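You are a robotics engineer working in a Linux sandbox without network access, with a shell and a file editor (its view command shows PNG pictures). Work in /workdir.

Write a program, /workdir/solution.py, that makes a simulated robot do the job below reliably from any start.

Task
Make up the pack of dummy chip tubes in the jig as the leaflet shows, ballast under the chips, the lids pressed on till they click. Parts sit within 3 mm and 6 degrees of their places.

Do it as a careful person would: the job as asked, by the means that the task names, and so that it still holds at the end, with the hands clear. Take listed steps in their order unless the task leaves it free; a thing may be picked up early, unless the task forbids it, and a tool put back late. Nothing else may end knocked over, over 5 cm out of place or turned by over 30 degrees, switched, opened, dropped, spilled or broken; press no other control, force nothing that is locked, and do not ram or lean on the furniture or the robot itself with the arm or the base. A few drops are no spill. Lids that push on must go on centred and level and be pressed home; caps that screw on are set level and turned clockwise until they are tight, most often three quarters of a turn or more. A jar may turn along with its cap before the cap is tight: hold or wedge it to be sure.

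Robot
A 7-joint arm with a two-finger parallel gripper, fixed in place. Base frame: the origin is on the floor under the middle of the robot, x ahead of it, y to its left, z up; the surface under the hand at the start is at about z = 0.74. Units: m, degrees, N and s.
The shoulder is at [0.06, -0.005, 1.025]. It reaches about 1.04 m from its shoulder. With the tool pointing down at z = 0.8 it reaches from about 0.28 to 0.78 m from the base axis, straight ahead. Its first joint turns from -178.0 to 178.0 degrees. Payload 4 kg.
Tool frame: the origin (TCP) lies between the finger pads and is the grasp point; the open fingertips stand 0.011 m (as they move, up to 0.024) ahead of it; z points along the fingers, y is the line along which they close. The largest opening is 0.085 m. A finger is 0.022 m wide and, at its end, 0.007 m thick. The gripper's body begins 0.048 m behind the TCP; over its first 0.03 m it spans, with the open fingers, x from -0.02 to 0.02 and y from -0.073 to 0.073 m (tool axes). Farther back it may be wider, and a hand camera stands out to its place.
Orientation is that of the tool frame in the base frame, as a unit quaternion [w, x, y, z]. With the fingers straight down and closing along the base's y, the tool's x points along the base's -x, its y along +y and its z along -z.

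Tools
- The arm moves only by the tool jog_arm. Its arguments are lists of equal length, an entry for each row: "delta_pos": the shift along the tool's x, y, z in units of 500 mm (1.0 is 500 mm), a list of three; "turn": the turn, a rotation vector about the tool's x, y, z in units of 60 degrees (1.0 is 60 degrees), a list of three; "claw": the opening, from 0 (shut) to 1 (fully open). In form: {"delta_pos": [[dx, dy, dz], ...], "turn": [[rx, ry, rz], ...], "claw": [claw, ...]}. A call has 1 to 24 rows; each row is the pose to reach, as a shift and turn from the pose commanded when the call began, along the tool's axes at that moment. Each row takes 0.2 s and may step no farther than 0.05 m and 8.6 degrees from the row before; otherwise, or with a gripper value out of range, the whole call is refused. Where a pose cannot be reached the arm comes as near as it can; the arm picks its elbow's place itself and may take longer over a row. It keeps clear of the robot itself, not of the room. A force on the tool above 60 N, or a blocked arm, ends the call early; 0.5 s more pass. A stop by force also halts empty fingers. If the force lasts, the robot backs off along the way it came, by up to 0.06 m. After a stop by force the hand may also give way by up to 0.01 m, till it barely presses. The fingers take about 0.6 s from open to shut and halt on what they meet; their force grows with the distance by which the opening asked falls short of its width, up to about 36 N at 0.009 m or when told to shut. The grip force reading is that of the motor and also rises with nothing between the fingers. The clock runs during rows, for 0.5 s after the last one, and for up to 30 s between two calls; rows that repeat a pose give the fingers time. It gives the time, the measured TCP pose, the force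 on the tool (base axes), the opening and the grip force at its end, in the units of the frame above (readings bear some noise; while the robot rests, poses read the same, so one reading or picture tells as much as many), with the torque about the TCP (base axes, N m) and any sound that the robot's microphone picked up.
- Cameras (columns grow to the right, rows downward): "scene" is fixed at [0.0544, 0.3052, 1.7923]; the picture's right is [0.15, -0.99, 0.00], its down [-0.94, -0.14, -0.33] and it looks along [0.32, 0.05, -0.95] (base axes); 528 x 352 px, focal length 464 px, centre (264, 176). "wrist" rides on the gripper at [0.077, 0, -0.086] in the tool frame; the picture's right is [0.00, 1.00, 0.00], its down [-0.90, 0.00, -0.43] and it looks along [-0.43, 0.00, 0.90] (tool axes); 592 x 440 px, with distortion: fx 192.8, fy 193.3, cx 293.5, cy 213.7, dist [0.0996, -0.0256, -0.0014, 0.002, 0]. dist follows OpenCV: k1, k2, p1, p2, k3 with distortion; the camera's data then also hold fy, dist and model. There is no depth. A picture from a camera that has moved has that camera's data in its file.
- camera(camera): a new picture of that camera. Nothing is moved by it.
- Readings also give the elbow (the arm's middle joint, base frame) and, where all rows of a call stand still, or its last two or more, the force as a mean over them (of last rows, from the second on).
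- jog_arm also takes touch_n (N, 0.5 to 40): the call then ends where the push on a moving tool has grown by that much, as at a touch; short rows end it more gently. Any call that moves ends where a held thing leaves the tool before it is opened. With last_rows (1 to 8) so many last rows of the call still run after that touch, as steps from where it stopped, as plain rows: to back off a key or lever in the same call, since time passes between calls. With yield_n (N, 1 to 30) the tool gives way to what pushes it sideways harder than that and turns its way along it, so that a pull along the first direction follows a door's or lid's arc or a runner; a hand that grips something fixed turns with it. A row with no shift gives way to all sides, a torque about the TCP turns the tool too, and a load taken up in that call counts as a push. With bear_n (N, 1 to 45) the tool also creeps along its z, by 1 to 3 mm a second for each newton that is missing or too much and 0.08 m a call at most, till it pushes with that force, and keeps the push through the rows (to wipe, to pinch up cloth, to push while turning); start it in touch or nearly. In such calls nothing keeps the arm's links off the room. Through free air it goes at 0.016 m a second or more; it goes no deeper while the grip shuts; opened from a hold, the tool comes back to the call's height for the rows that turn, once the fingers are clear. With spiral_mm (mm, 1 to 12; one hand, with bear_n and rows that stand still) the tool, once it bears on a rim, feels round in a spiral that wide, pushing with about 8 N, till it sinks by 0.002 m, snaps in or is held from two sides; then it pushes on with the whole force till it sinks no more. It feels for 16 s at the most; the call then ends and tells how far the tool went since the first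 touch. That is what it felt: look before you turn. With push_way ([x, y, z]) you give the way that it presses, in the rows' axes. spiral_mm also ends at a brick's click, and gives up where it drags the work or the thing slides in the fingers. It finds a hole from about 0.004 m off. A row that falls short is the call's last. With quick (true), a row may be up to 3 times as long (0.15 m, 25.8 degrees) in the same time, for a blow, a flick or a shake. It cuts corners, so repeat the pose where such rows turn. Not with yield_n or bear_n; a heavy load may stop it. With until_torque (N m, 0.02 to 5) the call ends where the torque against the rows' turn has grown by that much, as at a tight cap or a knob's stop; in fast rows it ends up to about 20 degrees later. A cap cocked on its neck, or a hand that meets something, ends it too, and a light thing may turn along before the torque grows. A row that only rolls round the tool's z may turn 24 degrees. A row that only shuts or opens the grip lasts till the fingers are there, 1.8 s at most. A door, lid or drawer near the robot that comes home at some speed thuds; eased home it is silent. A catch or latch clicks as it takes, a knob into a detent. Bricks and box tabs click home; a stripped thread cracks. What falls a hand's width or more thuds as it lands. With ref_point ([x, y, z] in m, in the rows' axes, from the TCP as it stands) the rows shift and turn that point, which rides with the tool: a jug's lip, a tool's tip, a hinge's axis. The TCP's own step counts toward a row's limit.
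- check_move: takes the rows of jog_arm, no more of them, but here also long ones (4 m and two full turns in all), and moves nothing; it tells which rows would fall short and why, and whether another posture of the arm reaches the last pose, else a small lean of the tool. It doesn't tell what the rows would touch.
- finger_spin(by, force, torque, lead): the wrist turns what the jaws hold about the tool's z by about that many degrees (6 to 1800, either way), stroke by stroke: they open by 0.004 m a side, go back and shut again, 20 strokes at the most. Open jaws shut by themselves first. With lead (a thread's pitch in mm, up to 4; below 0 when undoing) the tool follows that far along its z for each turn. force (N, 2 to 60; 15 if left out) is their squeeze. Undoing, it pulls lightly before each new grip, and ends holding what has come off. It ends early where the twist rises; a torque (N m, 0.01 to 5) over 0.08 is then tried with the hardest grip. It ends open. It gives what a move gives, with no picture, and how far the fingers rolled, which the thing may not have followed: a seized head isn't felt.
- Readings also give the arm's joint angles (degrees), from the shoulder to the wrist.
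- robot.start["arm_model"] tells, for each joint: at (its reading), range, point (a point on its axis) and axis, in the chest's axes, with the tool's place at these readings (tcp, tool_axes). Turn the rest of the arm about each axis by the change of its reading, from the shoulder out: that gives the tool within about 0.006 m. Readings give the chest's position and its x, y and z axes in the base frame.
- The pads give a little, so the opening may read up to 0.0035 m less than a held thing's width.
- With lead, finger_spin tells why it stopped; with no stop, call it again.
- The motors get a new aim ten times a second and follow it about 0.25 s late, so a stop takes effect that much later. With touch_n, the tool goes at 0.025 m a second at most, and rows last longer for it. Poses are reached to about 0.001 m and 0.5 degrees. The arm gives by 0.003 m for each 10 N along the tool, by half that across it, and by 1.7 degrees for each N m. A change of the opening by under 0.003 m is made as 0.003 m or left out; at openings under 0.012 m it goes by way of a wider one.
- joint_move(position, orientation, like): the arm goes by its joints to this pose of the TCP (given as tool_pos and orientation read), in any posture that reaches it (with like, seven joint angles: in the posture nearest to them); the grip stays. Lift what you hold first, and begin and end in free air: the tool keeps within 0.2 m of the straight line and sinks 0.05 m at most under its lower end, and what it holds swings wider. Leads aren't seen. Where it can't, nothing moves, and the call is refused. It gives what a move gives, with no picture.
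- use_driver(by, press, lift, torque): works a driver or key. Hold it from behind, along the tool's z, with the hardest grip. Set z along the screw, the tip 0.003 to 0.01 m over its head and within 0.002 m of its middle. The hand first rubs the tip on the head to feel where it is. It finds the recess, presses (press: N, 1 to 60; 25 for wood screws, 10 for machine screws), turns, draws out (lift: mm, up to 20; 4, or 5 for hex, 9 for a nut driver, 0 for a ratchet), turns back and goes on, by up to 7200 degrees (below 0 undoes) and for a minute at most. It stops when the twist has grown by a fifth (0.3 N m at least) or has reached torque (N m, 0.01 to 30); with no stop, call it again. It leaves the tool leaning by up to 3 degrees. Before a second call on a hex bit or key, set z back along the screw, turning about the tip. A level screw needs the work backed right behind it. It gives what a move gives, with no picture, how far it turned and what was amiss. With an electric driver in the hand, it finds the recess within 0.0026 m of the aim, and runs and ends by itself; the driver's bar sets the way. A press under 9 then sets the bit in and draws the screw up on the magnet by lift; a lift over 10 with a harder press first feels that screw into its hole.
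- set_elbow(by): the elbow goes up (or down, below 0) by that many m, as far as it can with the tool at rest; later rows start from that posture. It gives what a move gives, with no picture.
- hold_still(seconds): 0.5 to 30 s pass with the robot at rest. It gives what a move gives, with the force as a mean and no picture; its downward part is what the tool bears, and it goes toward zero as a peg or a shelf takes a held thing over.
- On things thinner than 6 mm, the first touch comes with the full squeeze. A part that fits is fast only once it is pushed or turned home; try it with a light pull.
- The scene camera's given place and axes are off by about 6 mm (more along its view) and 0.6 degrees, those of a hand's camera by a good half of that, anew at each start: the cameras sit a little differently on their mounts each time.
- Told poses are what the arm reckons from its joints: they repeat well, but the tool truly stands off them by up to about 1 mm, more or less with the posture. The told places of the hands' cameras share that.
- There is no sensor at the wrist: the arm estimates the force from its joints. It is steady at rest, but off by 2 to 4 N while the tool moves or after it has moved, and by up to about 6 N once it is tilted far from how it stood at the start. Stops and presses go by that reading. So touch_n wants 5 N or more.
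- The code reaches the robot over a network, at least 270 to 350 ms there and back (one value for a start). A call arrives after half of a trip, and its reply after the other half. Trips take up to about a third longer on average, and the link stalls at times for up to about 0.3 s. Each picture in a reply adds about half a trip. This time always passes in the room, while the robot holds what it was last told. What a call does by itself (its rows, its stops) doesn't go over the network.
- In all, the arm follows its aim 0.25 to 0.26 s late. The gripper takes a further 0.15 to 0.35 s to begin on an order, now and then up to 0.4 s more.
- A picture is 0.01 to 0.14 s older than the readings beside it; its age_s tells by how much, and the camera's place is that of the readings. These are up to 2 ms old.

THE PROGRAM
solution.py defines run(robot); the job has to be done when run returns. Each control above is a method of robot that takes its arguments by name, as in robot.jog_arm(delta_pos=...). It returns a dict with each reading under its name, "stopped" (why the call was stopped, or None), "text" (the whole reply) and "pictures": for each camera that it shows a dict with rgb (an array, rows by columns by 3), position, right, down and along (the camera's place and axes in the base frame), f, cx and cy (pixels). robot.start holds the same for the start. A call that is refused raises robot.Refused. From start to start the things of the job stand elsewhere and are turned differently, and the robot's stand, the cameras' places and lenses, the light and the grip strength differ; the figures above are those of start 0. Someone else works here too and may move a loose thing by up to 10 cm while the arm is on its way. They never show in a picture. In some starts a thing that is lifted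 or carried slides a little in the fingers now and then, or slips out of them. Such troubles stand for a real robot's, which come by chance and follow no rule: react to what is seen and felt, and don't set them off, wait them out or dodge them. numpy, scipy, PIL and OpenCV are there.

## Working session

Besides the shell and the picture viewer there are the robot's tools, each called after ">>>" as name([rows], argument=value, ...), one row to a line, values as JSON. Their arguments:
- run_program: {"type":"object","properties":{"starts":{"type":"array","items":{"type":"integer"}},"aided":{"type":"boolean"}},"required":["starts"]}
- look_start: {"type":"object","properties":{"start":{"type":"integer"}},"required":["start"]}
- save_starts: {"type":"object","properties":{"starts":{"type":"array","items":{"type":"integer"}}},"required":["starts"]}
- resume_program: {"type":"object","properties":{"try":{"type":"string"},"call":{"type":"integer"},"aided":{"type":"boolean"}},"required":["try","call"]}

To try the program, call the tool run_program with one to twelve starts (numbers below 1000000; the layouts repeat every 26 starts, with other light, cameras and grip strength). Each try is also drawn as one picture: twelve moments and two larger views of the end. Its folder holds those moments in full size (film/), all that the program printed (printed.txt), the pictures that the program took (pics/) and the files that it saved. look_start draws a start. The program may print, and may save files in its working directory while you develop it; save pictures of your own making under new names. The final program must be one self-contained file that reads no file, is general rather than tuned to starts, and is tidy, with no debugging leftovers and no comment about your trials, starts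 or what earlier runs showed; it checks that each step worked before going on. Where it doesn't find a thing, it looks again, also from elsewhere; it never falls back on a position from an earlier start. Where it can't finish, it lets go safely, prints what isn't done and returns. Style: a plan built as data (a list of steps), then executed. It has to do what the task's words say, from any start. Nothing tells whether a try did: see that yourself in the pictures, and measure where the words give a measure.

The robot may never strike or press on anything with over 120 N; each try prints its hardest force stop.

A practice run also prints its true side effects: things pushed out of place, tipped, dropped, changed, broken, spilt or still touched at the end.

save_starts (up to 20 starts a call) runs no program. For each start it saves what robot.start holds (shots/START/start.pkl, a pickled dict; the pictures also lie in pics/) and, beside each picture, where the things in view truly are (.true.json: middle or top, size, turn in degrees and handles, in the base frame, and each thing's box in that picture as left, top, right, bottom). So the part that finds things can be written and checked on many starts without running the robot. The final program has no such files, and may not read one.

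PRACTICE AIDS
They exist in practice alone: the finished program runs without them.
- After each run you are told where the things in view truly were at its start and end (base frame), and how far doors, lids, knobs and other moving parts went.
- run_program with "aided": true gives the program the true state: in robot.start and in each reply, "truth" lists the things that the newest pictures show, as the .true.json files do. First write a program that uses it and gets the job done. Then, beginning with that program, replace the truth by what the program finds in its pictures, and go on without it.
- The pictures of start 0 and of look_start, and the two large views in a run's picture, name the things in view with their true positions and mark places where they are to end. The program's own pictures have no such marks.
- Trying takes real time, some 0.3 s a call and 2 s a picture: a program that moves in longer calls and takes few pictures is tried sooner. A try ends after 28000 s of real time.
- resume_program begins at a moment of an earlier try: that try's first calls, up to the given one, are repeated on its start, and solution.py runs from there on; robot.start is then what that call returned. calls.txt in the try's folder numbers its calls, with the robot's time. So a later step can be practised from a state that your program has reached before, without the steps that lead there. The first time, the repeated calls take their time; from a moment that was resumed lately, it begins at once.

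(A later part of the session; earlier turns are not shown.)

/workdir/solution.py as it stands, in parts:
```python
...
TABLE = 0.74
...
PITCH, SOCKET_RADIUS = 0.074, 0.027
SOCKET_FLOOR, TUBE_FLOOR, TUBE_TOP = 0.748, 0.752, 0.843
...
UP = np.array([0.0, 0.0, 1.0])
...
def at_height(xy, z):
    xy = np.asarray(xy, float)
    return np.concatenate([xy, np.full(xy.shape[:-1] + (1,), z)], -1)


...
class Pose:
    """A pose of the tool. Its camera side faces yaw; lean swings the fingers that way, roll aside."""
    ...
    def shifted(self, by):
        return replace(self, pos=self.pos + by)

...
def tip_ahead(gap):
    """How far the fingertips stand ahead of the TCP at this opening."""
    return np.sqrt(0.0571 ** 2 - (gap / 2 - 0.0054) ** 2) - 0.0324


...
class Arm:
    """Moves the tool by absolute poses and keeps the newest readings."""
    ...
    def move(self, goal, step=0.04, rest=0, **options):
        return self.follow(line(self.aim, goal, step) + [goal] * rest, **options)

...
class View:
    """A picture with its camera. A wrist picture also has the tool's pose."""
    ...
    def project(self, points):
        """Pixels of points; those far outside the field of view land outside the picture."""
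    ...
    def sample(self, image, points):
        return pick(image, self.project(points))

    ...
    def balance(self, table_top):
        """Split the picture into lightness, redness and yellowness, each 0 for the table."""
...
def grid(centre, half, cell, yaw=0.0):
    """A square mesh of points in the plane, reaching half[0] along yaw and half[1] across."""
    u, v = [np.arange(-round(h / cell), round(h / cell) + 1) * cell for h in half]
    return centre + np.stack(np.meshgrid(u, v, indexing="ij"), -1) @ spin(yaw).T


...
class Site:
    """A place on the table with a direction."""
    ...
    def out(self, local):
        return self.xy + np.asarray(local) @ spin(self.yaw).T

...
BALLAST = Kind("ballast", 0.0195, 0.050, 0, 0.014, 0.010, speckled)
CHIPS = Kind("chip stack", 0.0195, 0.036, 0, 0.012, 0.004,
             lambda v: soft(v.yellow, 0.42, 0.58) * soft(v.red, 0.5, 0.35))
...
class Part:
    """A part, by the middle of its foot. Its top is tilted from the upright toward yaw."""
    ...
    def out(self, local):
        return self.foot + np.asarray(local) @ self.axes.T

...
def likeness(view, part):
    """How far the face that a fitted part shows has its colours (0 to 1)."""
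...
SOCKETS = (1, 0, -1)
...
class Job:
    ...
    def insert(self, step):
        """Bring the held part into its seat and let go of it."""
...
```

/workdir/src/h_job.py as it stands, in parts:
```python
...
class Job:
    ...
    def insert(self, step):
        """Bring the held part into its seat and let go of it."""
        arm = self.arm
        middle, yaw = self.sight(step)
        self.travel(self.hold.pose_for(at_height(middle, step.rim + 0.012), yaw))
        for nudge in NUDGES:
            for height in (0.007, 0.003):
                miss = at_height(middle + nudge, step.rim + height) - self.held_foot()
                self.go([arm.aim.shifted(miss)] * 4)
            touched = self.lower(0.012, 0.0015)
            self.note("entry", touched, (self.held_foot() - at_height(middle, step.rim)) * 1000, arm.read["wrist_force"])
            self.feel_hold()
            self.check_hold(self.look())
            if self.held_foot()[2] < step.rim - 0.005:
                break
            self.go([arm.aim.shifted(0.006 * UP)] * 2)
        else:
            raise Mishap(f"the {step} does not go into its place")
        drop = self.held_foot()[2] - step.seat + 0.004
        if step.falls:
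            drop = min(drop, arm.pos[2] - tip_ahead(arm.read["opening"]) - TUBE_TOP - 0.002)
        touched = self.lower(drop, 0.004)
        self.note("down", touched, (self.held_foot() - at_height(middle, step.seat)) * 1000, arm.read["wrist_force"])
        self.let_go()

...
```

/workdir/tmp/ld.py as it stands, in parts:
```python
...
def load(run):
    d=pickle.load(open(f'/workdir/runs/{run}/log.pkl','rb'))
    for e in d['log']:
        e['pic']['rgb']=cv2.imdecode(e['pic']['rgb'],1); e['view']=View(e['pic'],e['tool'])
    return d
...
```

View /workdir/runs/029_start128/film.png

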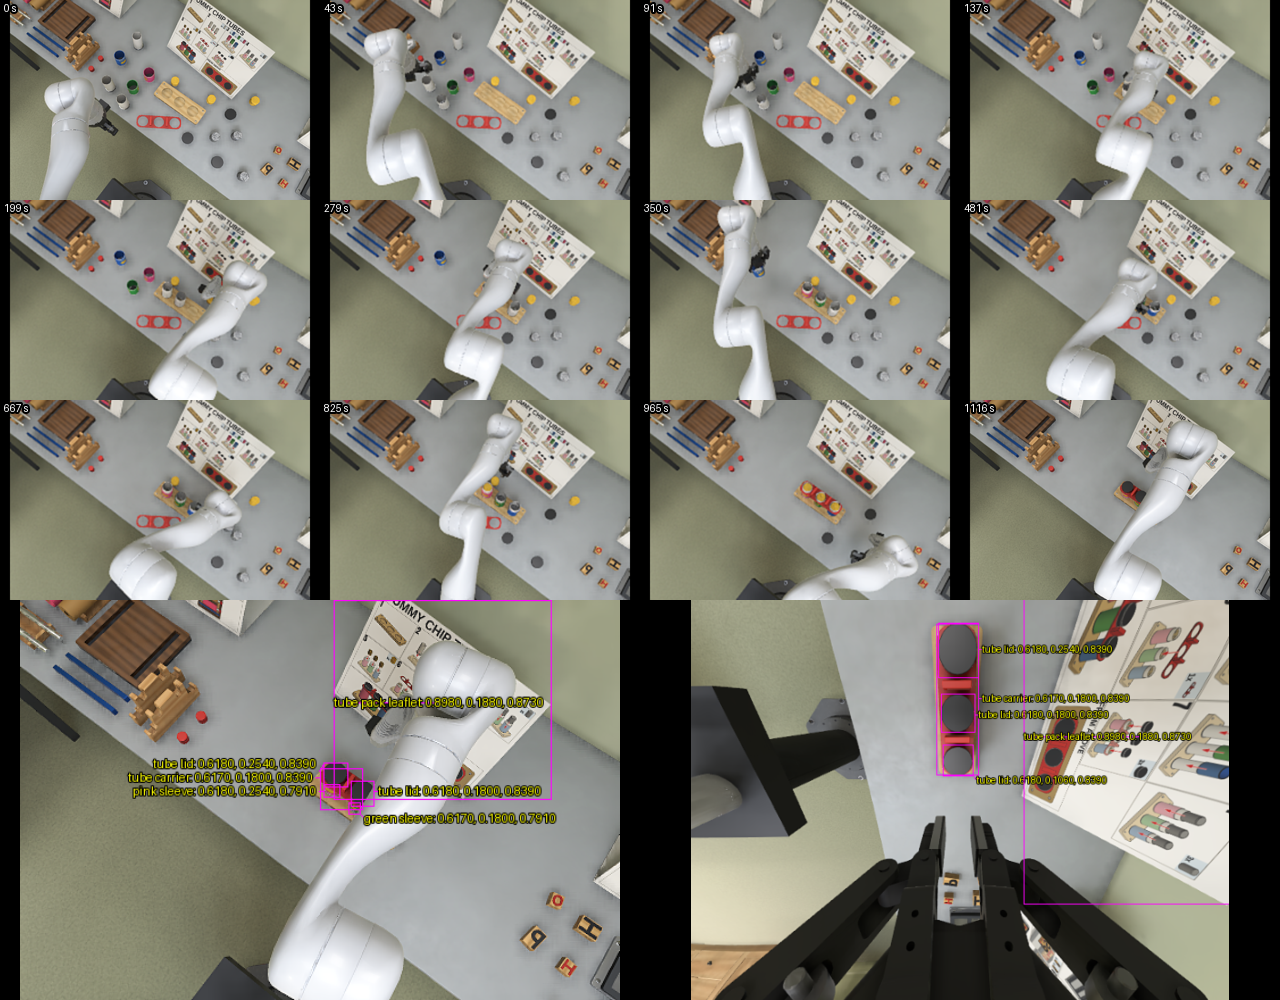

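```bash
cd /workdir/runs/029_start128 && ls; ls film; ls pics | tail -8; tail -5 calls.txt | cut -c1-200
```

```text
calls.txt
film
film.png
pics
printed.txt
solution.py
00_0s.png
01_43s.png
02_91s.png
03_137s.png
04_199s.png
05_279s.png
06_350s.png
07_481s.png
08_667s.png
09_825s.png
10_965s.png
11_1116s.png
595_wrist.json
595_wrist.png
600_wrist.json
600_wrist.png
604_wrist.json
604_wrist.png
606_wrist.json
606_wrist.png
554 1107.0 s jog_arm
555 1111.7 s jog_arm
556 1112.8 s jog_arm
557 1114.3 s jog_arm
558 1115.7 s jog_arm
```

>>> run_program(starts=[1045,2084,3131,4177,5215])

```text
start 1045: the program ran to its end; ended at 781 s after 398 calls; force stops 0; side effects: none; picture: runs/030_start1045/film.png
truly, at the start (base frame, m): plain tube middle [0.392, 0.341, 0.787], turned -118.0 degrees; pink sleeve middle [0.643, 0.243, 0.774], turned 137.0 degrees; ballast weight middle [0.377, 0.155, 0.765], turned -49.0 degrees; fake chip stack middle [0.58, -0.035, 0.758], turned 73.0 degrees; plain tube middle [0.657, 0.553, 0.787], turned -142.0 degrees; green sleeve middle [0.422, 0.449, 0.774], turned 148.0 degrees; ballast weight middle [0.742, -0.083, 0.765], turned -78.0 degrees; fake chip stack middle [0.646, 0.043, 0.758], turned -7.0 degrees; plain tube middle [0.572, 0.408, 0.787], turned -118.0 degrees; blue sleeve middle [0.566, 0.523, 0.774], turned -176.0 degrees; ballast weight middle [0.553, 0.071, 0.765], turned -77.0 degrees; fake chip stack middle [0.397, 0.088, 0.758], turned 171.0 degrees; tube carrier middle [0.49, 0.237, 0.754], turned -90.0 degrees; tube lid middle [0.424, -0.142, 0.748], turned -87.0 degrees; tube lid middle [0.654, 0.153, 0.748], turned -129.0 degrees; tube lid middle [0.619, -0.141, 0.748], turned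 3.0 degrees
truly, at the end (base frame, m): pink sleeve middle [0.568, 0.305, 0.791], turned -145.0 degrees; green sleeve middle [0.568, 0.23, 0.791], turned 160.0 degrees; blue sleeve middle [0.568, 0.157, 0.791], turned -159.0 degrees; tube carrier middle [0.568, 0.23, 0.839], turned -90.0 degrees; tube lid middle [0.567, 0.23, 0.839], turned -9.0 degrees; tube lid middle [0.568, 0.157, 0.839], turned -33.0 degrees; tube lid middle [0.568, 0.305, 0.839], turned 76.0 degrees; tube pack leaflet middle [0.817, 0.241, 0.873], turned -89.0 degrees
The pack is made up.

start 2084: the program ran to its end; ended at 842 s after 420 calls; force stops 0; side effects: none; picture: runs/030_start2084/film.png
truly, at the start (base frame, m): plain tube middle [0.644, 0.311, 0.787], turned -85.0 degrees; pink sleeve middle [0.411, 0.533, 0.774], turned 143.0 degrees; ballast weight middle [0.413, 0.073, 0.765], turned 96.0 degrees; fake chip stack middle [0.454, -0.015, 0.758], turned -73.0 degrees; plain tube middle [0.573, 0.528, 0.787], turned 146.0 degrees; green sleeve middle [0.442, 0.435, 0.774], turned 12.0 degrees; ballast weight middle [0.765, -0.146, 0.765], turned 110.0 degrees; fake chip stack middle [0.464, -0.181, 0.758], turned 85.0 degrees; plain tube middle [0.659, 0.436, 0.787], turned -175.0 degrees; blue sleeve middle [0.433, 0.639, 0.774], turned -109.0 degrees; ballast weight middle [0.508, -0.105, 0.765], turned -178.0 degrees; fake chip stack middle [0.379, 0.213, 0.758], turned -172.0 degrees; tube carrier middle [0.47, 0.267, 0.754], turned -96.0 degrees; tube lid middle [0.489, 0.088, 0.748], turned -39.0 degrees; tube lid middle [0.639, 0.187, 0.748], turned -129.0 degrees; tube lid middle [0.692, -0.073, 0.748], turned 84.0 degrees
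truly, at the end (base frame, m): pink sleeve middle [0.567, 0.355, 0.791], turned 150.0 degrees; blue sleeve middle [0.567, 0.206, 0.791], turned -102.0 degrees; tube carrier middle [0.568, 0.28, 0.839], turned -90.0 degrees; tube lid middle [0.568, 0.28, 0.839], turned 32.0 degrees; tube lid middle [0.568, 0.206, 0.839], turned -44.0 degrees; tube lid middle [0.567, 0.354, 0.839], turned 150.0 degrees; tube pack leaflet middle [0.833, 0.319, 0.873], turned -91.0 degrees
The pack is made up.

start 3131: the program ran to its end; ended at 1158 s after 590 calls; force stops 0; side effects: none; picture: runs/030_start3131/film.png
truly, at the start (base frame, m): plain tube middle [0.386, 0.286, 0.787], turned 12.0 degrees; pink sleeve middle [0.407, 0.384, 0.774], turned -155.0 degrees; ballast weight middle [0.534, -0.142, 0.765], turned -164.0 degrees; fake chip stack middle [0.409, 0.071, 0.758], turned 122.0 degrees; plain tube middle [0.581, 0.398, 0.787], turned -76.0 degrees; green sleeve middle [0.493, 0.543, 0.774], turned 125.0 degrees; ballast weight middle [0.635, 0.176, 0.765], turned -94.0 degrees; fake chip stack middle [0.365, 0.208, 0.758], turned 27.0 degrees; plain tube middle [0.65, 0.481, 0.787], turned -64.0 degrees; blue sleeve middle [0.571, 0.605, 0.774], turned 92.0 degrees; ballast weight middle [0.666, 0.265, 0.765], turned 105.0 degrees; fake chip stack middle [0.58, -0.052, 0.758], turned -177.0 degrees; tube carrier middle [0.485, 0.2, 0.754], turned -89.0 degrees; tube lid middle [0.438, -0.152, 0.748], turned 175.0 degrees; tube lid middle [0.695, -0.038, 0.748], turned 39.0 degrees; tube lid middle [0.594, 0.057, 0.748], turned 151.0 degrees
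truly, at the end (base frame, m): pink sleeve middle [0.567, 0.305, 0.791], turned -139.0 degrees; green sleeve middle [0.567, 0.231, 0.791], turned 134.0 degrees; blue sleeve middle [0.568, 0.157, 0.791], turned 121.0 degrees; tube carrier middle [0.567, 0.23, 0.839], turned -90.0 degrees; tube lid middle [0.567, 0.231, 0.839], turned -101.0 degrees; tube lid middle [0.568, 0.305, 0.84], turned 101.0 degrees; tube lid middle [0.568, 0.156, 0.839], turned -45.0 degrees; tube pack leaflet middle [0.831, 0.325, 0.873], turned -98.0 degrees
tube (middle): the tube slipped out of the fingers
green sleeve (middle): the hand met something on its way to the green sleeve
blue sleeve (right): the blue sleeve slipped out of the fingers
chip stack (middle): the chip stack slipped out of the fingers
The pack is made up.

start 4177: the program ran to its end; ended at 1296 s after 644 calls; force stops 0; side effects: none; picture: runs/030_start4177/film.png
truly, at the start (base frame, m): plain tube middle [0.506, 0.391, 0.787], turned -73.0 degrees; pink sleeve middle [0.737, 0.605, 0.774], turned -86.0 degrees; ballast weight middle [0.534, 0.064, 0.765], turned 36.0 degrees; fake chip stack middle [0.489, -0.031, 0.758], turned 81.0 degrees; plain tube middle [0.565, 0.484, 0.787], turned -167.0 degrees; green sleeve middle [0.646, 0.469, 0.774], turned -64.0 degrees; ballast weight middle [0.679, 0.272, 0.765], turned -166.0 degrees; fake chip stack middle [0.698, 0.184, 0.758], turned 89.0 degrees; plain tube middle [0.684, 0.365, 0.787], turned 161.0 degrees; blue sleeve middle [0.469, 0.557, 0.774], turned -93.0 degrees; ballast weight middle [0.655, 0.02, 0.765], turned 74.0 degrees; fake chip stack middle [0.65, 0.083, 0.758], turned 9.0 degrees; tube carrier middle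 [0.494, 0.215, 0.754], turned -124.0 degrees; tube lid middle [0.516, -0.195, 0.748], turned -144.0 degrees; tube lid middle [0.557, -0.077, 0.748], turned -88.0 degrees; tube lid middle [0.765, 0.002, 0.748], turned -174.0 degrees
truly, at the end (base frame, m): pink sleeve middle [0.617, 0.305, 0.791], turned -65.0 degrees; green sleeve middle [0.619, 0.23, 0.791], turned -35.0 degrees; blue sleeve middle [0.618, 0.157, 0.791], turned -82.0 degrees; tube carrier middle [0.618, 0.23, 0.839], turned -90.0 degrees; tube lid middle [0.618, 0.23, 0.839], turned -64.0 degrees; tube lid middle [0.617, 0.305, 0.839], turned -20.0 degrees; tube lid middle [0.618, 0.156, 0.839], turned -118.0 degrees; tube pack leaflet middle [0.875, 0.286, 0.873], turned -81.0 degrees
tube (right): the tube slipped out of the fingers
chip stack (left): the fingers missed the chip stack
chip stack (left): the chip stack slipped out of the fingers
chip stack (middle): the chip stack has moved in the fingers
The pack is made up.

start 5215: the program ran to its end; ended at 919 s after 463 calls; force stops 0; side effects: none; picture: runs/030_start5215/film.png
truly, at the start (base frame, m): plain tube middle [0.264, 0.753, 0.787], turned -30.0 degrees; pink sleeve middle [0.052, 0.742, 0.774], turned 60.0 degrees; ballast weight middle [0.425, 0.404, 0.765], turned -124.0 degrees; fake chip stack middle [0.438, 0.502, 0.758], turned 58.0 degrees; plain tube middle [0.145, 0.559, 0.787], turned 8.0 degrees; green sleeve middle [0.04, 0.52, 0.774], turned -132.0 degrees; ballast weight middle [0.574, 0.276, 0.765], turned -17.0 degrees; fake chip stack middle [0.351, 0.225, 0.758], turned 134.0 degrees; plain tube middle [0.305, 0.645, 0.787], turned 17.0 degrees; blue sleeve middle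 [0.001, 0.618, 0.774], turned 54.0 degrees; ballast weight middle [0.44, 0.164, 0.765], turned -164.0 degrees; fake chip stack middle [0.589, 0.188, 0.758], turned -103.0 degrees; tube carrier middle [0.26, 0.426, 0.754], turned -38.0 degrees; tube lid middle [0.562, 0.376, 0.748], turned -136.0 degrees; tube lid middle [0.497, 0.209, 0.748], turned -50.0 degrees; tube lid middle [0.452, 0.275, 0.748], turned -108.0 degrees
truly, at the end (base frame, m): pink sleeve middle [0.257, 0.547, 0.791], turned 82.0 degrees; green sleeve middle [0.308, 0.494, 0.791], turned -113.0 degrees; blue sleeve middle [0.361, 0.44, 0.791], turned 69.0 degrees; tube carrier middle [0.309, 0.493, 0.839], turned -45.0 degrees; tube lid middle [0.257, 0.546, 0.839], turned -65.0 degrees; tube lid middle [0.362, 0.441, 0.839], turned 32.0 degrees; tube lid middle [0.309, 0.494, 0.839], turned -55.0 degrees; tube pack leaflet middle [0.559, 0.634, 0.873], turned -39.0 degrees
tube (left): the tube is not where it was
The pack is made up.
```

```bash
cd /workdir/runs && for d in 029_* 030_*; do echo $d $(ls $d/pics/*.png | wc -l); done; grep -h "press" $(ls -d 0[12]*/ | sed 's#$#notes.txt#') 2>/dev/null | tail -24; head -c 600 030_start3131/pics/$(ls 030_start3131/pics | tail -2 | head -1); ls 030_start3131/pics | grep png | tr '\n' ' ' | head -c 2500
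```

```text
029_start109 120
029_start124 126
029_start126 120
029_start127 120
029_start128 184
030_start1045 120
030_start2084 124
030_start3131 209
030_start4177 211
030_start5215 149
t2546 press snap [ 0.0018  0.002  -0.0001] [-0.8, 2.2, 2.1]
t1004 press snap [-0.0005  0.0012 -0.0001] [-0.7, 0.7, 1.4]
t1058 press  [ 0.0003  0.0014 -0.0111] [-6.7, -2.8, 24.7]
t1069 press  [ 0.0014  0.0013 -0.0113] [-7.6, -4.5, 36.1]
t1097 press  [ 0.0003  0.0009 -0.0108] [-3.7, -0.7, 24.9]
t1108 press  [ 0.001   0.0012 -0.0111] [-8.0, -2.6, 37.4]
t1136 press  [ 0.0001  0.001  -0.0111] [-5.1, -0.7, 24.5]
t1148 press  [ 0.0013  0.0012 -0.0111] [-9.1, -1.9, 37.3]
t1177 press  [-0.0006  0.001  -0.01  ] [-1.3, -1.3, 1.0]
t1188 press  [-0.0004  0.0012 -0.0108] [-9.9, -2.0, 35.2]
t1216 press  [ 0.0015  0.0014 -0.011 ] [-7.0, -2.3, 24.0]
t1228 press  [ 0.0009  0.0011 -0.0111] [-15.3, -4.5, 38.9]
t1257 press  [-0.0003  0.0012 -0.0105] [-6.8, -1.9, 22.5]
t1268 press  [ 0.0018  0.0012 -0.0111] [-8.4, -2.2, 36.7]
t1697/121 press snap [ 0.0015  0.0003 -0.    ] [-1.9, 0.7, 3.1]
t1756/122 press snap [ 0.0014  0.0005 -0.0002] [-3.0, -2.0, 2.0]
t1809/122 press snap [ 0.0018  0.0007 -0.0001] [-1.9, -0.1, 3.3]
t2037/178 press snap [ 0.0002 -0.0002 -0.0004] [0.2, 1.1, 2.4]
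t297/22 press snap [ 0.0009  0.0017 -0.0001] [-0.9, 0.9, 2.8]
t531/35 press snap [ 0.0003  0.0013 -0.    ] [-2.4, 1.9, 4.7]
t959/76 press snap [ 0.0002  0.0026 -0.    ] [-2.3, 1.7, 3.9]
t298/22 press snap [ 0.0008  0.0015 -0.0004] [-1.0, 1.0, 3.9]
t649/48 press snap [ 0.0011  0.0007 -0.0002] [-0.3, 0.2, 3.4]
t1164/90 press snap [0.0022 0.0005 0.001 ] [0.7, 0.7, 3.1]
{"position": [0.5664, 0.1568, 1.0079], "right": [1.0, -0.0016, -0.0004], "down": [-0.0013, -0.9026, 0.4305], "along": [-0.001, -0.4305, -0.9026], "f": 192.8, "cx": 293.5, "cy": 213.7, "fy": 193.3, "dist": [0.0996, -0.0256, -0.0014, 0.002, 0], "model": "radial", "age_s": 0.03}000_scene.png 000_wrist.png 005_wrist.png 009_wrist.png 012_wrist.png 014_wrist.png 017_wrist.png 019_wrist.png 022_wrist.png 024_wrist.png 027_wrist.png 029_wrist.png 032_wrist.png 034_wrist.png 037_wrist.png 039_wrist.png 042_wrist.png 044_wrist.png 047_wrist.png 049_wrist.png 052_wrist.png 058_wrist.png 061_wrist.png 067_wrist.png 072_wrist.png 074_wrist.png 077_wrist.png 083_wrist.png 088_wrist.png 090_wrist.png 093_wrist.png 095_wrist.png 098_wrist.png 100_wrist.png 102_wrist.png 105_wrist.png 107_wrist.png 110_wrist.png 112_wrist.png 114_wrist.png 117_wrist.png 119_wrist.png 121_wrist.png 124_wrist.png 126_wrist.png 128_wrist.png 131_wrist.png 133_wrist.png 135_wrist.png 137_wrist.png 140_wrist.png 145_wrist.png 148_wrist.png 153_wrist.png 158_wrist.png 160_wrist.png 162_wrist.png 168_wrist.png 175_wrist.png 180_wrist.png 183_wrist.png 188_wrist.png 192_wrist.png 195_wrist.png 197_wrist.png 203_wrist.png 205_wrist.png 210_wrist.png 215_wrist.png 217_wrist.png 219_wrist.png 224_wrist.png 226_wrist.png 228_wrist.png 230_wrist.png 232_wrist.png 234_wrist.png 237_wrist.png 239_wrist.png 241_wrist.png 243_wrist.png 245_wrist.png 247_wrist.png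 250_wrist.png 252_wrist.png 254_wrist.png 256_wrist.png 258_wrist.png 260_wrist.png 263_wrist.png 265_wrist.png 267_wrist.png 269_wrist.png 271_wrist.png 277_wrist.png 279_wrist.png 284_wrist.png 289_wrist.png 291_wrist.png 293_wrist.png 298_wrist.png 304_wrist.png 306_wrist.png 308_wrist.png 310_wrist.png 312_wrist.png 314_wrist.png 316_wrist.png 319_wrist.png 321_wrist.png 323_wrist.png 325_wrist.png 327_wrist.png 329_wrist.png 331_wrist.png 333_wrist.png 336_wrist.png 338_wrist.png 340_wrist.png 342_wrist.png 347_wrist.png 349_wrist.png 355_wrist.png 359_wrist.png 361_wrist.png 363_wrist.png 369_wrist.png 371_wrist.png 376_wrist.png 380_wrist.png 382_wrist.png 384_wrist.png 390_wrist.png 392_wrist.png 397_wrist.png 401_wrist.png 403_wrist.png 405_wrist.png 411_wrist.png 413_wrist.png 418_wrist.png 422_wrist.png 424_wrist.png 426_wrist.png 432_wrist.png 434_wrist.png 439_wrist.png 443_wrist.png 445_wrist.png 447_wrist.png 453_wrist.png 457_wrist.png 459_wrist.png 461_wrist.png 463_wrist.png 465_wrist.png 467_wrist.png 469_wrist.png 471_wrist.png 473_wrist.png 475_wrist.png 478_wrist.png 480_wrist.png 482_wrist.png 484_wrist.png 486_wrist.png 488_wrist.png 490_wrist.png 492_wrist.png 495_wrist.png 497_wrist.png 499_wrist.png 502_wrist.png 504_wrist.png 509_wrist.png 511_wrist.png 516_wrist.png 520_wrist.png 522_wris
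```

```bash
cd /workdir && cat > tmp/t_verify.py <<'EOF'
import sys,json,glob,numpy as np,cv2
sys.path.insert(0,'/workdir')
from solution import *
RUNS=eval(sys.argv[1])
rows=[]
for run,(x,y,yaw) in RUNS.items():
    jig=Site(np.array([x,y]),yaw); tt=at_height(grid(jig.xy,(0.5,0.11),0.01,jig.yaw).reshape(-1,2),TABLE)
    V=[]
    for f in sorted(glob.glob(f'runs/{run}/pics/*_wrist.png'),key=lambda f:int(f.split('/')[-1].split('_')[0])):
        j=json.load(open(f[:-3]+'json'))
        if np.linalg.norm(np.array(j['position'][:2])-jig.xy)>0.17 or j['position'][2]>1.03: continue
        j['rgb']=cv2.imread(f)[...,::-1]; V.append((f,View(j).balance(tt)))
    def crop(v,z,half=(0.13,0.05)):
        return v.sample(v.rgb,at_height(grid(jig.xy,half,0.0007,jig.yaw),z)).transpose(1,0,2)[:,::-1].astype(np.uint8)
    tiles=[]
    for kind,z in ((BALLAST,TUBE_FLOOR),(CHIPS,TUBE_FLOOR+0.05)):
        t=[]
        for s in SOCKETS:
            p=Part(kind,at_height(jig.out([s*PITCH,0]),z))
            c=[(likeness(v,p),f,v) for f,v in V if np.linalg.norm(v.origin[:2]-p.xy)<0.012 and v.origin[2]>0.995]
            sc,f,v=max(c,key=lambda a:a[0])
            t.append(v.sample(v.rgb,at_height(grid(p.xy,(0.036,0.05),0.0007,jig.yaw),z+kind.height)).transpose(1,0,2)[:,::-1].astype(np.uint8))
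        tiles.append(np.hstack(t))
    for f,v in V[-2:-1]:
        px=v.project(at_height(jig.xy,0.81)[None])[0]
        im=cv2.getRectSubPix(v.rgb,(150,260),tuple(map(float,px))).astype(np.uint8)
        tiles.append(cv2.resize(np.rot90(im),(int(260*143/150),143)) if im.shape[0]>im.shape[1] else im)
    row=np.hstack([cv2.resize(t,(t.shape[1]*143//t.shape[0],143)) for t in tiles]).copy(); cv2.putText(row,run[9:],(2,14),0,0.5,(255,0,0),2); rows.append(row)
w=max(r.shape[1] for r in rows); rows=[np.pad(r,((0,2),(0,w-r.shape[1]),(0,0))) for r in rows]
h=(len(rows)+1)//2
while len(rows)<2*h: rows.append(rows[0]*0)
cv2.imwrite('tmp/verify.png',np.hstack([np.vstack(rows[:h]),np.vstack(rows[h:])])[...,::-1])
EOF
python3 tmp/t_verify.py "{'029_start124':(0.617,0.23,90),'029_start126':(0.567,0.23,90),'029_start127':(0.567,0.23,90),'029_start128':(0.617,0.18,90),'029_start109':(0.567,0.23,90),'030_start1045':(0.567,0.23,90),'030_start2084':(0.567,0.28,90),'030_start3131':(0.567,0.23,90),'030_start4177':(0.617,0.23,90),'030_start5215':(0.309,0.4935,135)}"
```

```text
(no output)
```

View /workdir/tmp/verify.png

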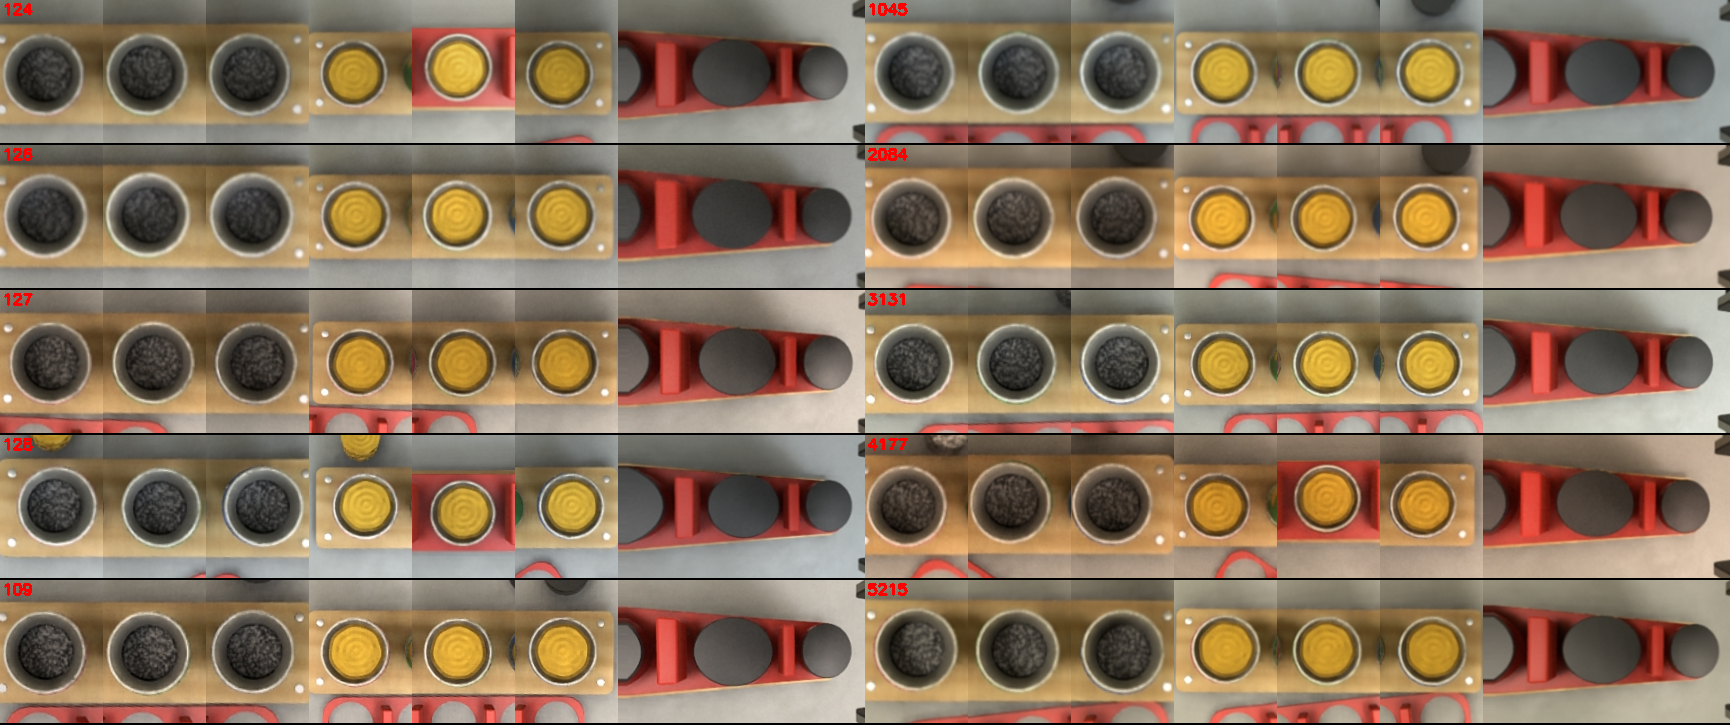

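```bash
cd /workdir && cp solution.py tmp/final_v1.py && cat >> solution.py <<'EOF'


def run(robot):
    arm = Arm(robot); arm.gap = 0.02
    def lids(tag):
        r = robot.camera(camera="wrist")
        print(tag, [(t.get("centre"), t.get("box")) for t in r["truth"] if "lid" in t["name"]], "heard", repr(arm.heard))
    lids("before")
    print([t for t in robot.camera(camera="wrist")["truth"] if "lid" in t["name"]][0])
    high = arm.aim
    for y in (0.304, 0.230):
        top = np.array([0.6175, y, 0.847 + tip_ahead(0.02)])
        arm.move(Pose(top + 0.03 * UP, 90), rest=2)
        arm.move(Pose(top + 0.005 * UP, 90), rest=2)
        arm.move(arm.aim.shifted(-0.04 * UP), 0.0014, touch_n=40)
        print(y, arm.pos - top, arm.read["wrist_force"], arm.read["stopped"])
        arm.move(Pose(top + 0.03 * UP, 90), 0.01)
        arm.move(high, rest=3)
        lids("after")
EOF
tail -1 runs/029_start124/calls.txt
```

```text
430 862.1 s jog_arm
```

>>> resume_program(try="029_start124", call=430, aided=true)

```text
start 124: the program ran to its end; ended at 892 s after 14 calls; force stops 0; side effects: none; picture: runs/031_start124/film.png
truly, at the start (base frame, m): plain tube middle [0.71, 0.236, 0.787], turned 73.0 degrees; pink sleeve middle [0.526, 0.436, 0.774], turned 151.0 degrees; ballast weight middle [0.455, 0.061, 0.765], turned -58.0 degrees; fake chip stack middle [0.478, -0.235, 0.758], turned -96.0 degrees; plain tube middle [0.555, 0.562, 0.787], turned -104.0 degrees; green sleeve middle [0.774, 0.495, 0.774], turned 131.0 degrees; ballast weight middle [0.705, 0.151, 0.765], turned 51.0 degrees; fake chip stack middle [0.53, 0.055, 0.758], turned -121.0 degrees; plain tube middle [0.696, 0.376, 0.787], turned 10.0 degrees; blue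 sleeve middle [0.465, 0.546, 0.774], turned 26.0 degrees; ballast weight middle [0.618, -0.061, 0.765], turned 120.0 degrees; fake chip stack middle [0.611, 0.009, 0.758], turned -119.0 degrees; tube carrier middle [0.506, 0.218, 0.754], turned -79.0 degrees; tube lid middle [0.505, -0.058, 0.748], turned -23.0 degrees; tube lid middle [0.726, 0.057, 0.748], turned 173.0 degrees; tube lid middle [0.641, -0.187, 0.748], turned 91.0 degrees
truly, at the end (base frame, m): pink sleeve middle [0.617, 0.304, 0.791], turned 171.0 degrees; green sleeve middle [0.617, 0.231, 0.791], turned 129.0 degrees; blue sleeve middle [0.617, 0.156, 0.791], turned 36.0 degrees; tube carrier middle [0.618, 0.23, 0.839], turned -90.0 degrees; tube lid middle [0.618, 0.304, 0.84], turned 44.0 degrees; tube lid middle [0.618, 0.23, 0.839], turned -132.0 degrees; tube lid middle [0.617, 0.156, 0.839], turned 167.0 degrees; tube pack leaflet middle [0.888, 0.176, 0.873], turned -87.0 degrees
before [([0.618, 0.304, 0.84], None), ([0.618, 0.23, 0.839], None), ([0.617, 0.156, 0.839], None)] heard ''
{'name': 'tube lid', 'centre': [0.618, 0.304, 0.84], 'size': [0.052, 0.052, 0.016], 'yaw': 44.0, 'tilt': 0, 'foot_top_z': [0.832, 0.848]}
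0.304 [ 0.0006     -0.0002      0.00118559] [0.4, -0.1, 2.2] stopped in row 24: the force on the tool changed by as much as was asked; the commanded pose now lies on the row's line, as far along as the tool got
after [([0.618, 0.304, 0.84], None), ([0.618, 0.23, 0.839], None), ([0.617, 0.156, 0.839], None)] heard ''
0.23 [ 3.00000000e-04  3.00000000e-04 -1.44094233e-05] [0.0, 0.7, 1.3] stopped in row 24: the force on the tool changed by as much as was asked; the commanded pose now lies on the row's line, as far along as the tool got
after [([0.618, 0.304, 0.84], None), ([0.618, 0.23, 0.839], None), ([0.617, 0.156, 0.839], None)] heard ''
```

```bash
cd /workdir && cp tmp/final_v1.py solution.py; cd runs; grep -H "press snap" */notes.txt | awk '{print}' | sed 's/\[/ /g; s/\]/ /g' | awk '{ if ($6>0.0004) print }' ; echo; grep -c "press snap" */notes.txt | awk -F: '{s+=$2} END {print s}'; f=$(grep -l "t1164/90 press" */notes.txt); echo $f; grep -B14 -A2 "t1164/90 press" $f | cut -c1-170
```

```text
011_start9/notes.txt:t734 press snap  0.0019 0.0008 0.0011   2.5, 0.0, 3.2 
020_start7/notes.txt:t836 press snap  -0.001  -0.0005  0.0008   -0.1, 0.8, -0.4 
023_start14/notes.txt:t726 press snap  0.0012 0.0017 0.0005   -1.3, -0.2, 1.6 
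028_start18/notes.txt:t1164/90 press snap  0.0022 0.0005 0.001    0.7, 0.7, 3.1 

80
028_start18/notes.txt
t1118/90 see lid 0.5878 [-0.0024  0.008   0.    ]
t1118/90 grasp lid [ 0.5542 -0.0628] 0.0 pose -0.7842 -0.0 -0.0 lean 0 0.012 0.008 0.07 14.5807
t1129/90 pic 179 grab
t1129/90 held 1.0425 0.5253 0.0512 17.6
t1135/90 pic 180 sight
t1135/90 hold -0.25 0.4249
t1135/90 tube [0.9333 0.1333] 0.4989
t1143/90 entry False [ 0.0551  0.3493 -9.696 ] [1.4, 0.3, 1.1]
t1143/90 pic 181 insert
t1143/90 hold -0.25 0.3845
t1145/90 down False [0.3551 0.3493 0.804 ] [-1.3, 0.6, 7.4]
t1150/90 pic 182 is_fitted
t1153/90 pic 183 is_fitted
t1153/90 fitted lid (right) [ 1.6 -0.1  0.4] 0.6915 [1.0, 1.0]
t1164/90 press snap [0.0022 0.0005 0.001 ] [0.7, 0.7, 3.1]
```

```bash
cd /workdir/runs; python3 - <<'EOF'
import glob,re
for f in sorted(glob.glob('0[12]*/notes.txt')):
    L=open(f).read().split('\n'); last={}
    for l in L:
        for k in (' down ',' fitted ',' entry ',' held '):
            if k in l: last[k]=l.split(k)[1]
        if ' press snap' in l:
            z=float(re.findall(r'\[([^\]]*)\]',l)[0].split()[2])
            print('%-14s %5.1f'%(f[:13],z*1000),'| down',last[' down '][:60].ljust(60),'|',last[' fitted '][:34], '***' if z>0.0004 else '')
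EOF
```

```text
Traceback (most recent call last):
  File "<stdin>", line 9, in <module>
KeyError: ' fitted '
```

```bash
cd /workdir/runs; python3 - <<'EOF'
import glob,re
for f in sorted(glob.glob('0[12]*/notes.txt')):
    L=open(f).read().split('\n'); last={}
    for l in L:
        for k in (' down ',' fitted ',' entry ',' held '):
            if k in l: last[k]=l.split(k)[1]
        if ' press snap' in l:
            z=float(re.findall(r'\[([^\]]*)\]',l)[0].split()[2])
            d=[round(float(x),1) for g in re.findall(r'\[([^\]]*)\]',last.get(' down ','')) for x in g.replace(',',' ').split()]
            print(f[:11],'%4.1f'%(z*1000),last.get(' down ','')[:1],d,re.sub(r'\s+',' ',last.get(' fitted ','')[4:32]), '***' if z>0.0004 else '')
EOF
```

```text
010_start0/  0.1 T [0.8, 0.1, 0.8, -0.4, -1.3, -0.2]  
010_start0/ -0.1 T [0.7, -0.1, 1.3, -0.8, 2.0, -0.4]  
010_start0/ -0.1 T [0.8, 0.5, 0.9, -1.1, 0.8, -0.2]  
010_start3/ -1.3 F [1.0, 0.0, 0.8, -2.3, -1.7, 8.1]  
010_start3/ -1.5 F [0.4, -0.1, 0.4, -1.7, -2.1, 6.6]  
010_start3/ -1.3 F [0.1, 0.8, 1.0, -2.1, -1.8, 6.6]  
011_start1/ -0.1 T [0.4, -0.5, 1.1, -0.7, -0.2, 2.2]  
011_start1/ -0.2 T [-0.0, 0.0, 1.1, -0.3, -1.0, 3.7]  
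011_start1/ -0.4 F [0.6, 0.1, 0.3, -1.0, -2.5, 10.2]  
011_start2/ -0.0 T [0.4, 0.5, 1.4, -1.1, -2.6, 2.3]  
011_start2/  0.4 F [1.1, 0.4, 1.2, -1.5, -3.0, 8.1]  
011_start2/  0.2 T [0.3, -0.0, 1.2, -0.3, -1.4, 2.5]  
011_start6/ -1.4 T [0.4, -0.0, 0.8, -1.1, -1.3, 1.5]  
011_start6/ -1.0 T [0.4, -0.6, 0.5, -1.7, -1.6, 1.2]  
011_start6/ -0.7 T [0.2, 0.0, 0.8, -1.1, -1.6, 0.6]  
011_start8/ -0.2 T [0.5, 0.2, 1.4, -1.1, -1.0, 1.0]  
011_start8/ -0.5 T [0.3, -0.2, 1.1, -1.0, -0.5, 1.5]  
011_start8/ -0.3 F [0.4, 0.5, 0.7, -1.8, -0.4, 6.0]  
011_start9/ -0.1 F [0.5, 0.2, 1.0, -0.2, -0.9, 8.0]  
011_start9/ -0.3 T [0.2, -0.2, 1.5, 0.6, -0.2, 1.2]  
011_start9/  1.1 T [0.5, 0.3, 1.0, 0.7, 0.5, 0.7]  ***
018_start4/ -0.8 F [0.3, 0.5, 0.8, 0.2, -0.3, 6.9] (left) [ 0.3 -0.225 1.8  
018_start4/ -0.8 F [0.8, 0.5, 0.6, -1.5, 0.4, 7.3] (middle) [0.825 0.825 1.8 ] 
018_start4/ -0.3 T [0.6, 0.4, 1.1, -1.3, 0.1, 1.7] (right) [0.45 0.675 1.2 ]  
018_start9/ -0.8 T [0.8, -0.2, 0.9, 1.0, 0.1, 1.3] (left) [1.125 0.225 1.2 ] 0 
018_start9/ -0.3 T [0.4, -0.2, 1.4, 0.9, 0.8, 0.6] (middle) [0.825 0.375 1.2 ] 
018_start9/ -0.2 T [0.3, -0.1, 1.1, 0.2, 1.0, 0.2] (right) [ 0.675 -0.075 0.6  
019_start11 -0.2 T [0.9, -0.5, 1.3, -1.2, 0.2, 0.3] (left) [0.375 0.975 0.9 ] 0 
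019_start11 -0.4 F [0.4, -0.1, 1.0, -1.8, 0.2, 8.2] (middle) [ 0.075 -0.375 0.  
019_start11 -0.3 F [0.6, 0.0, 1.0, -1.4, -1.5, 6.4] (right) [0.15 0.3 0. ] 0.5 
019_start12 -0.1 F [0.7, 0.6, 1.0, -2.5, -0.3, 8.0] (left) [0.9 0.9 1.2] 0.6382  
019_start12 -0.1 F [0.7, 0.1, 1.2, -2.5, 1.0, 8.5] (middle) [ 1.05 -0.15 0.6 ] 
019_start12 -0.2 T [1.0, -0.2, 0.9, -1.1, 0.8, 1.6] (right) [1.2 0.675 0.6 ]  
019_start13 -0.2 F [0.7, -0.5, 1.0, -0.6, -0.8, 5.6] (left) [0.9 1.2 1.2] 0.5808  
019_start13 -0.3 F [0.4, 0.1, 0.7, -2.0, -2.2, 6.3] (middle) [0.975 0.675 0.6 ] 
019_start13 -0.4 F [0.4, -0.1, 0.8, -1.2, -1.6, 5.5] (right) [0.6 1.05 0.3 ] 0.5 
019_start16 -0.0 F [0.9, 0.1, 1.1, -1.9, -1.7, 8.3] (left) [0.825 0.975 1.8 ] 0 
019_start16 -0.0 T [0.3, -0.3, 1.0, -1.5, -0.3, 2.6] (middle) [ 0.75 -0.075 0.6 
019_start16 -0.0 T [0.4, -0.2, 0.6, -2.0, -0.3, 2.5] (right) [0.2437 0.375 0.15  
019_start17 -0.2 F [0.5, -0.4, 1.2, -2.4, -2.1, 5.5] (left) [1.575 1.2 0.9 ] 0 
019_start17 -0.1 F [0.9, -0.3, 1.0, -2.1, -1.5, 5.9] (middle) [1.35 1.2 0.6 ] 0. 
019_start17 -0.2 T [0.1, 0.0, 0.9, -1.0, -0.7, 0.8] (right) [1.5375 1.1437 0.225 
019_start18 -0.1 F [0.7, -0.3, 1.0, -2.0, -1.3, 8.3] (left) [1.5 0.6 1.2] 0.5764  
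019_start18 -0.2 F [0.6, -0.1, 0.9, -0.7, -0.5, 7.4] (middle) [0.675 0.825 0.6 ] 
019_start18 -0.3 F [0.4, -0.2, 0.9, -1.7, 0.0, 9.3] (right) [0.975 1.35 0.9 ]  
019_start7/ -0.5 T [0.4, -0.3, 1.1, -1.0, -1.6, 3.4] (left) [-0.3 1.5 1.2] 0.59 
019_start7/  0.3 T [0.2, 0.0, 1.1, -0.9, -0.4, 0.8] (middle) [-0.375 -0.525 0.6 
019_start7/ -0.1 F [0.8, -0.3, 1.0, -4.2, 0.5, 6.1] (right) [-0.3 1.2 0. ] 0.6 
020_start19 -0.0 F [0.8, -0.4, 0.9, -1.6, -0.5, 8.0] (left) [1.275 0.525 1.2 ] 0 
020_start19 -0.2 F [0.8, 0.2, 0.7, -1.5, -0.6, 8.1] (middle) [ 1.5 -0.675 0.9 
020_start19 -0.3 T [0.2, -0.1, 1.0, 0.2, 0.6, 2.1] (right) [ 0.3 -0.9 0. ] 0.5 
020_start7/ -0.7 F [0.8, 0.2, 0.9, -3.7, -1.8, 8.7] (left) [ 0.75 -0.15 0.6 ] 0 
020_start7/  0.2 F [0.4, -0.0, 1.4, -2.4, -1.8, 9.0] (middle) [0.6 0. 0. ] 0.504 
020_start7/  0.8 T [0.8, -0.0, 1.2, -1.1, 0.8, 1.8] (right) [ 0.8625 -0.225 0. ***
023_start10 -0.3 F [0.3, 0.2, 0.6, -2.1, -2.0, 9.1] (left) [0.7 0.3 0.8] 0.5961  
023_start10 -0.5 F [0.3, 0.5, 1.1, -0.9, -0.1, 7.9] (middle) [ 0. -0.1 0. ] 0. 
023_start10 -0.2 T [0.7, 0.0, 1.4, -1.3, -0.6, 2.3] (right) [ 0.9 -0.3 -0.4] 0.5 
023_start14  0.5 T [0.3, -0.1, 1.2, 0.1, 2.2, 1.4] (left) [0.6 0.5 1.2] 0.59 [1 ***
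023_start14  0.4 F [0.5, 0.4, 0.8, 0.6, 0.7, 8.8] (middle) [1.775 0.025 1. ] 
023_start14  0.3 T [0.1, 0.1, 1.3, 1.0, 1.8, 1.4] (right) [ 0.2 -0.1 0. ] 0.5 
023_start15 -0.5 F [0.4, 0.4, 0.8, -0.7, -1.6, 7.8] (left) [1.4 0.6 1.2] 0.5778  
023_start15 -0.6 T [0.3, 0.2, 1.4, -1.6, -1.7, 1.5] (middle) [0.8 0. 0.4] 0.537 
023_start15 -0.3 T [0.1, -0.0, 1.1, -0.3, -0.2, 2.0] (right) [ 1.2 -1.1 -0.4] 0.5 
023_start17 -0.0 F [0.6, 0.8, 0.9, -1.3, -1.1, 5.2] (left) [1.4 0.2 1.2] 0.5654  
023_start17 -0.1 T [0.3, 0.3, 1.2, -1.2, -0.3, 1.6] (middle) [ 1.4 -0.1 0. ] 0. 
023_start17 -0.2 F [1.1, 0.1, 1.1, -3.1, -1.2, 7.1] (right) [ 2. -0.5 0. ] 0.5 
024_start0/ -0.1 T [0.5, 0.0, 1.3, 1.6, 2.5, 0.7] (left) [1.5 0.7 0.8] 0.6043  
024_start0/ -0.1 T [0.3, 0.7, 0.8, -0.8, 2.6, 1.5] (middle) [1. 0.6 0.4] 0.524 
024_start0/ -0.1 F [0.3, 0.6, 0.8, -1.1, 2.2, 7.4] (right) [0.5 0.6 0.8] 0.5631 
024_start3/ -0.1 F [0.3, 0.3, 0.8, -3.0, -0.1, 7.9] (left) [-0.8 -0.6 1.2] 0.57 
026_start7/ -0.0 F [0.9, 0.3, 1.0, -3.1, -0.4, 7.9] (left) [ 0.7 -0.1 0.8] 0.60 
026_start7/ -0.2 F [0.9, 0.3, 1.0, -3.1, -0.4, 7.9] (right) [ 0.6 -0.6 0. ] 0.5 
026_start7/ -0.1 F [0.7, 0.2, 0.9, -1.8, -2.1, 8.4] (middle) [ 0.8 -0.5 0.4] 0. 
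027_start9/ -0.4 F [0.8, 0.1, 1.0, -0.5, 1.0, 8.1] (left) [1. 0.4 1.2] 0.5488  
028_start12 -0.1 F [0.4, -0.0, 0.9, -0.7, 1.2, 7.3] (left) [-0.3 -0.1 0.4] 0.65 
028_start12 -0.0 F [-0.3, 0.4, 0.8, -2.8, 0.6, 8.5] (middle) [0.1 0.3 0.4] 0.661 
028_start12 -0.0 F [1.0, 0.3, 1.1, -2.8, 0.8, 8.5] (right) [0.4 0. 0.4] 0.713  
028_start18 -0.4 F [0.2, 0.4, 1.2, -1.3, -0.5, 9.6] (left) [ 1.2 -0.9 0. ] 0.69 
028_start18 -0.2 F [0.5, 0.2, 0.8, -1.9, 0.2, 7.7] (middle) [1. 0.3 0.8] 0.637 
028_start18  1.0 F [0.4, 0.3, 0.8, -1.3, 0.6, 7.4] (right) [ 1.6 -0.1 0.4] 0.6 ***
```

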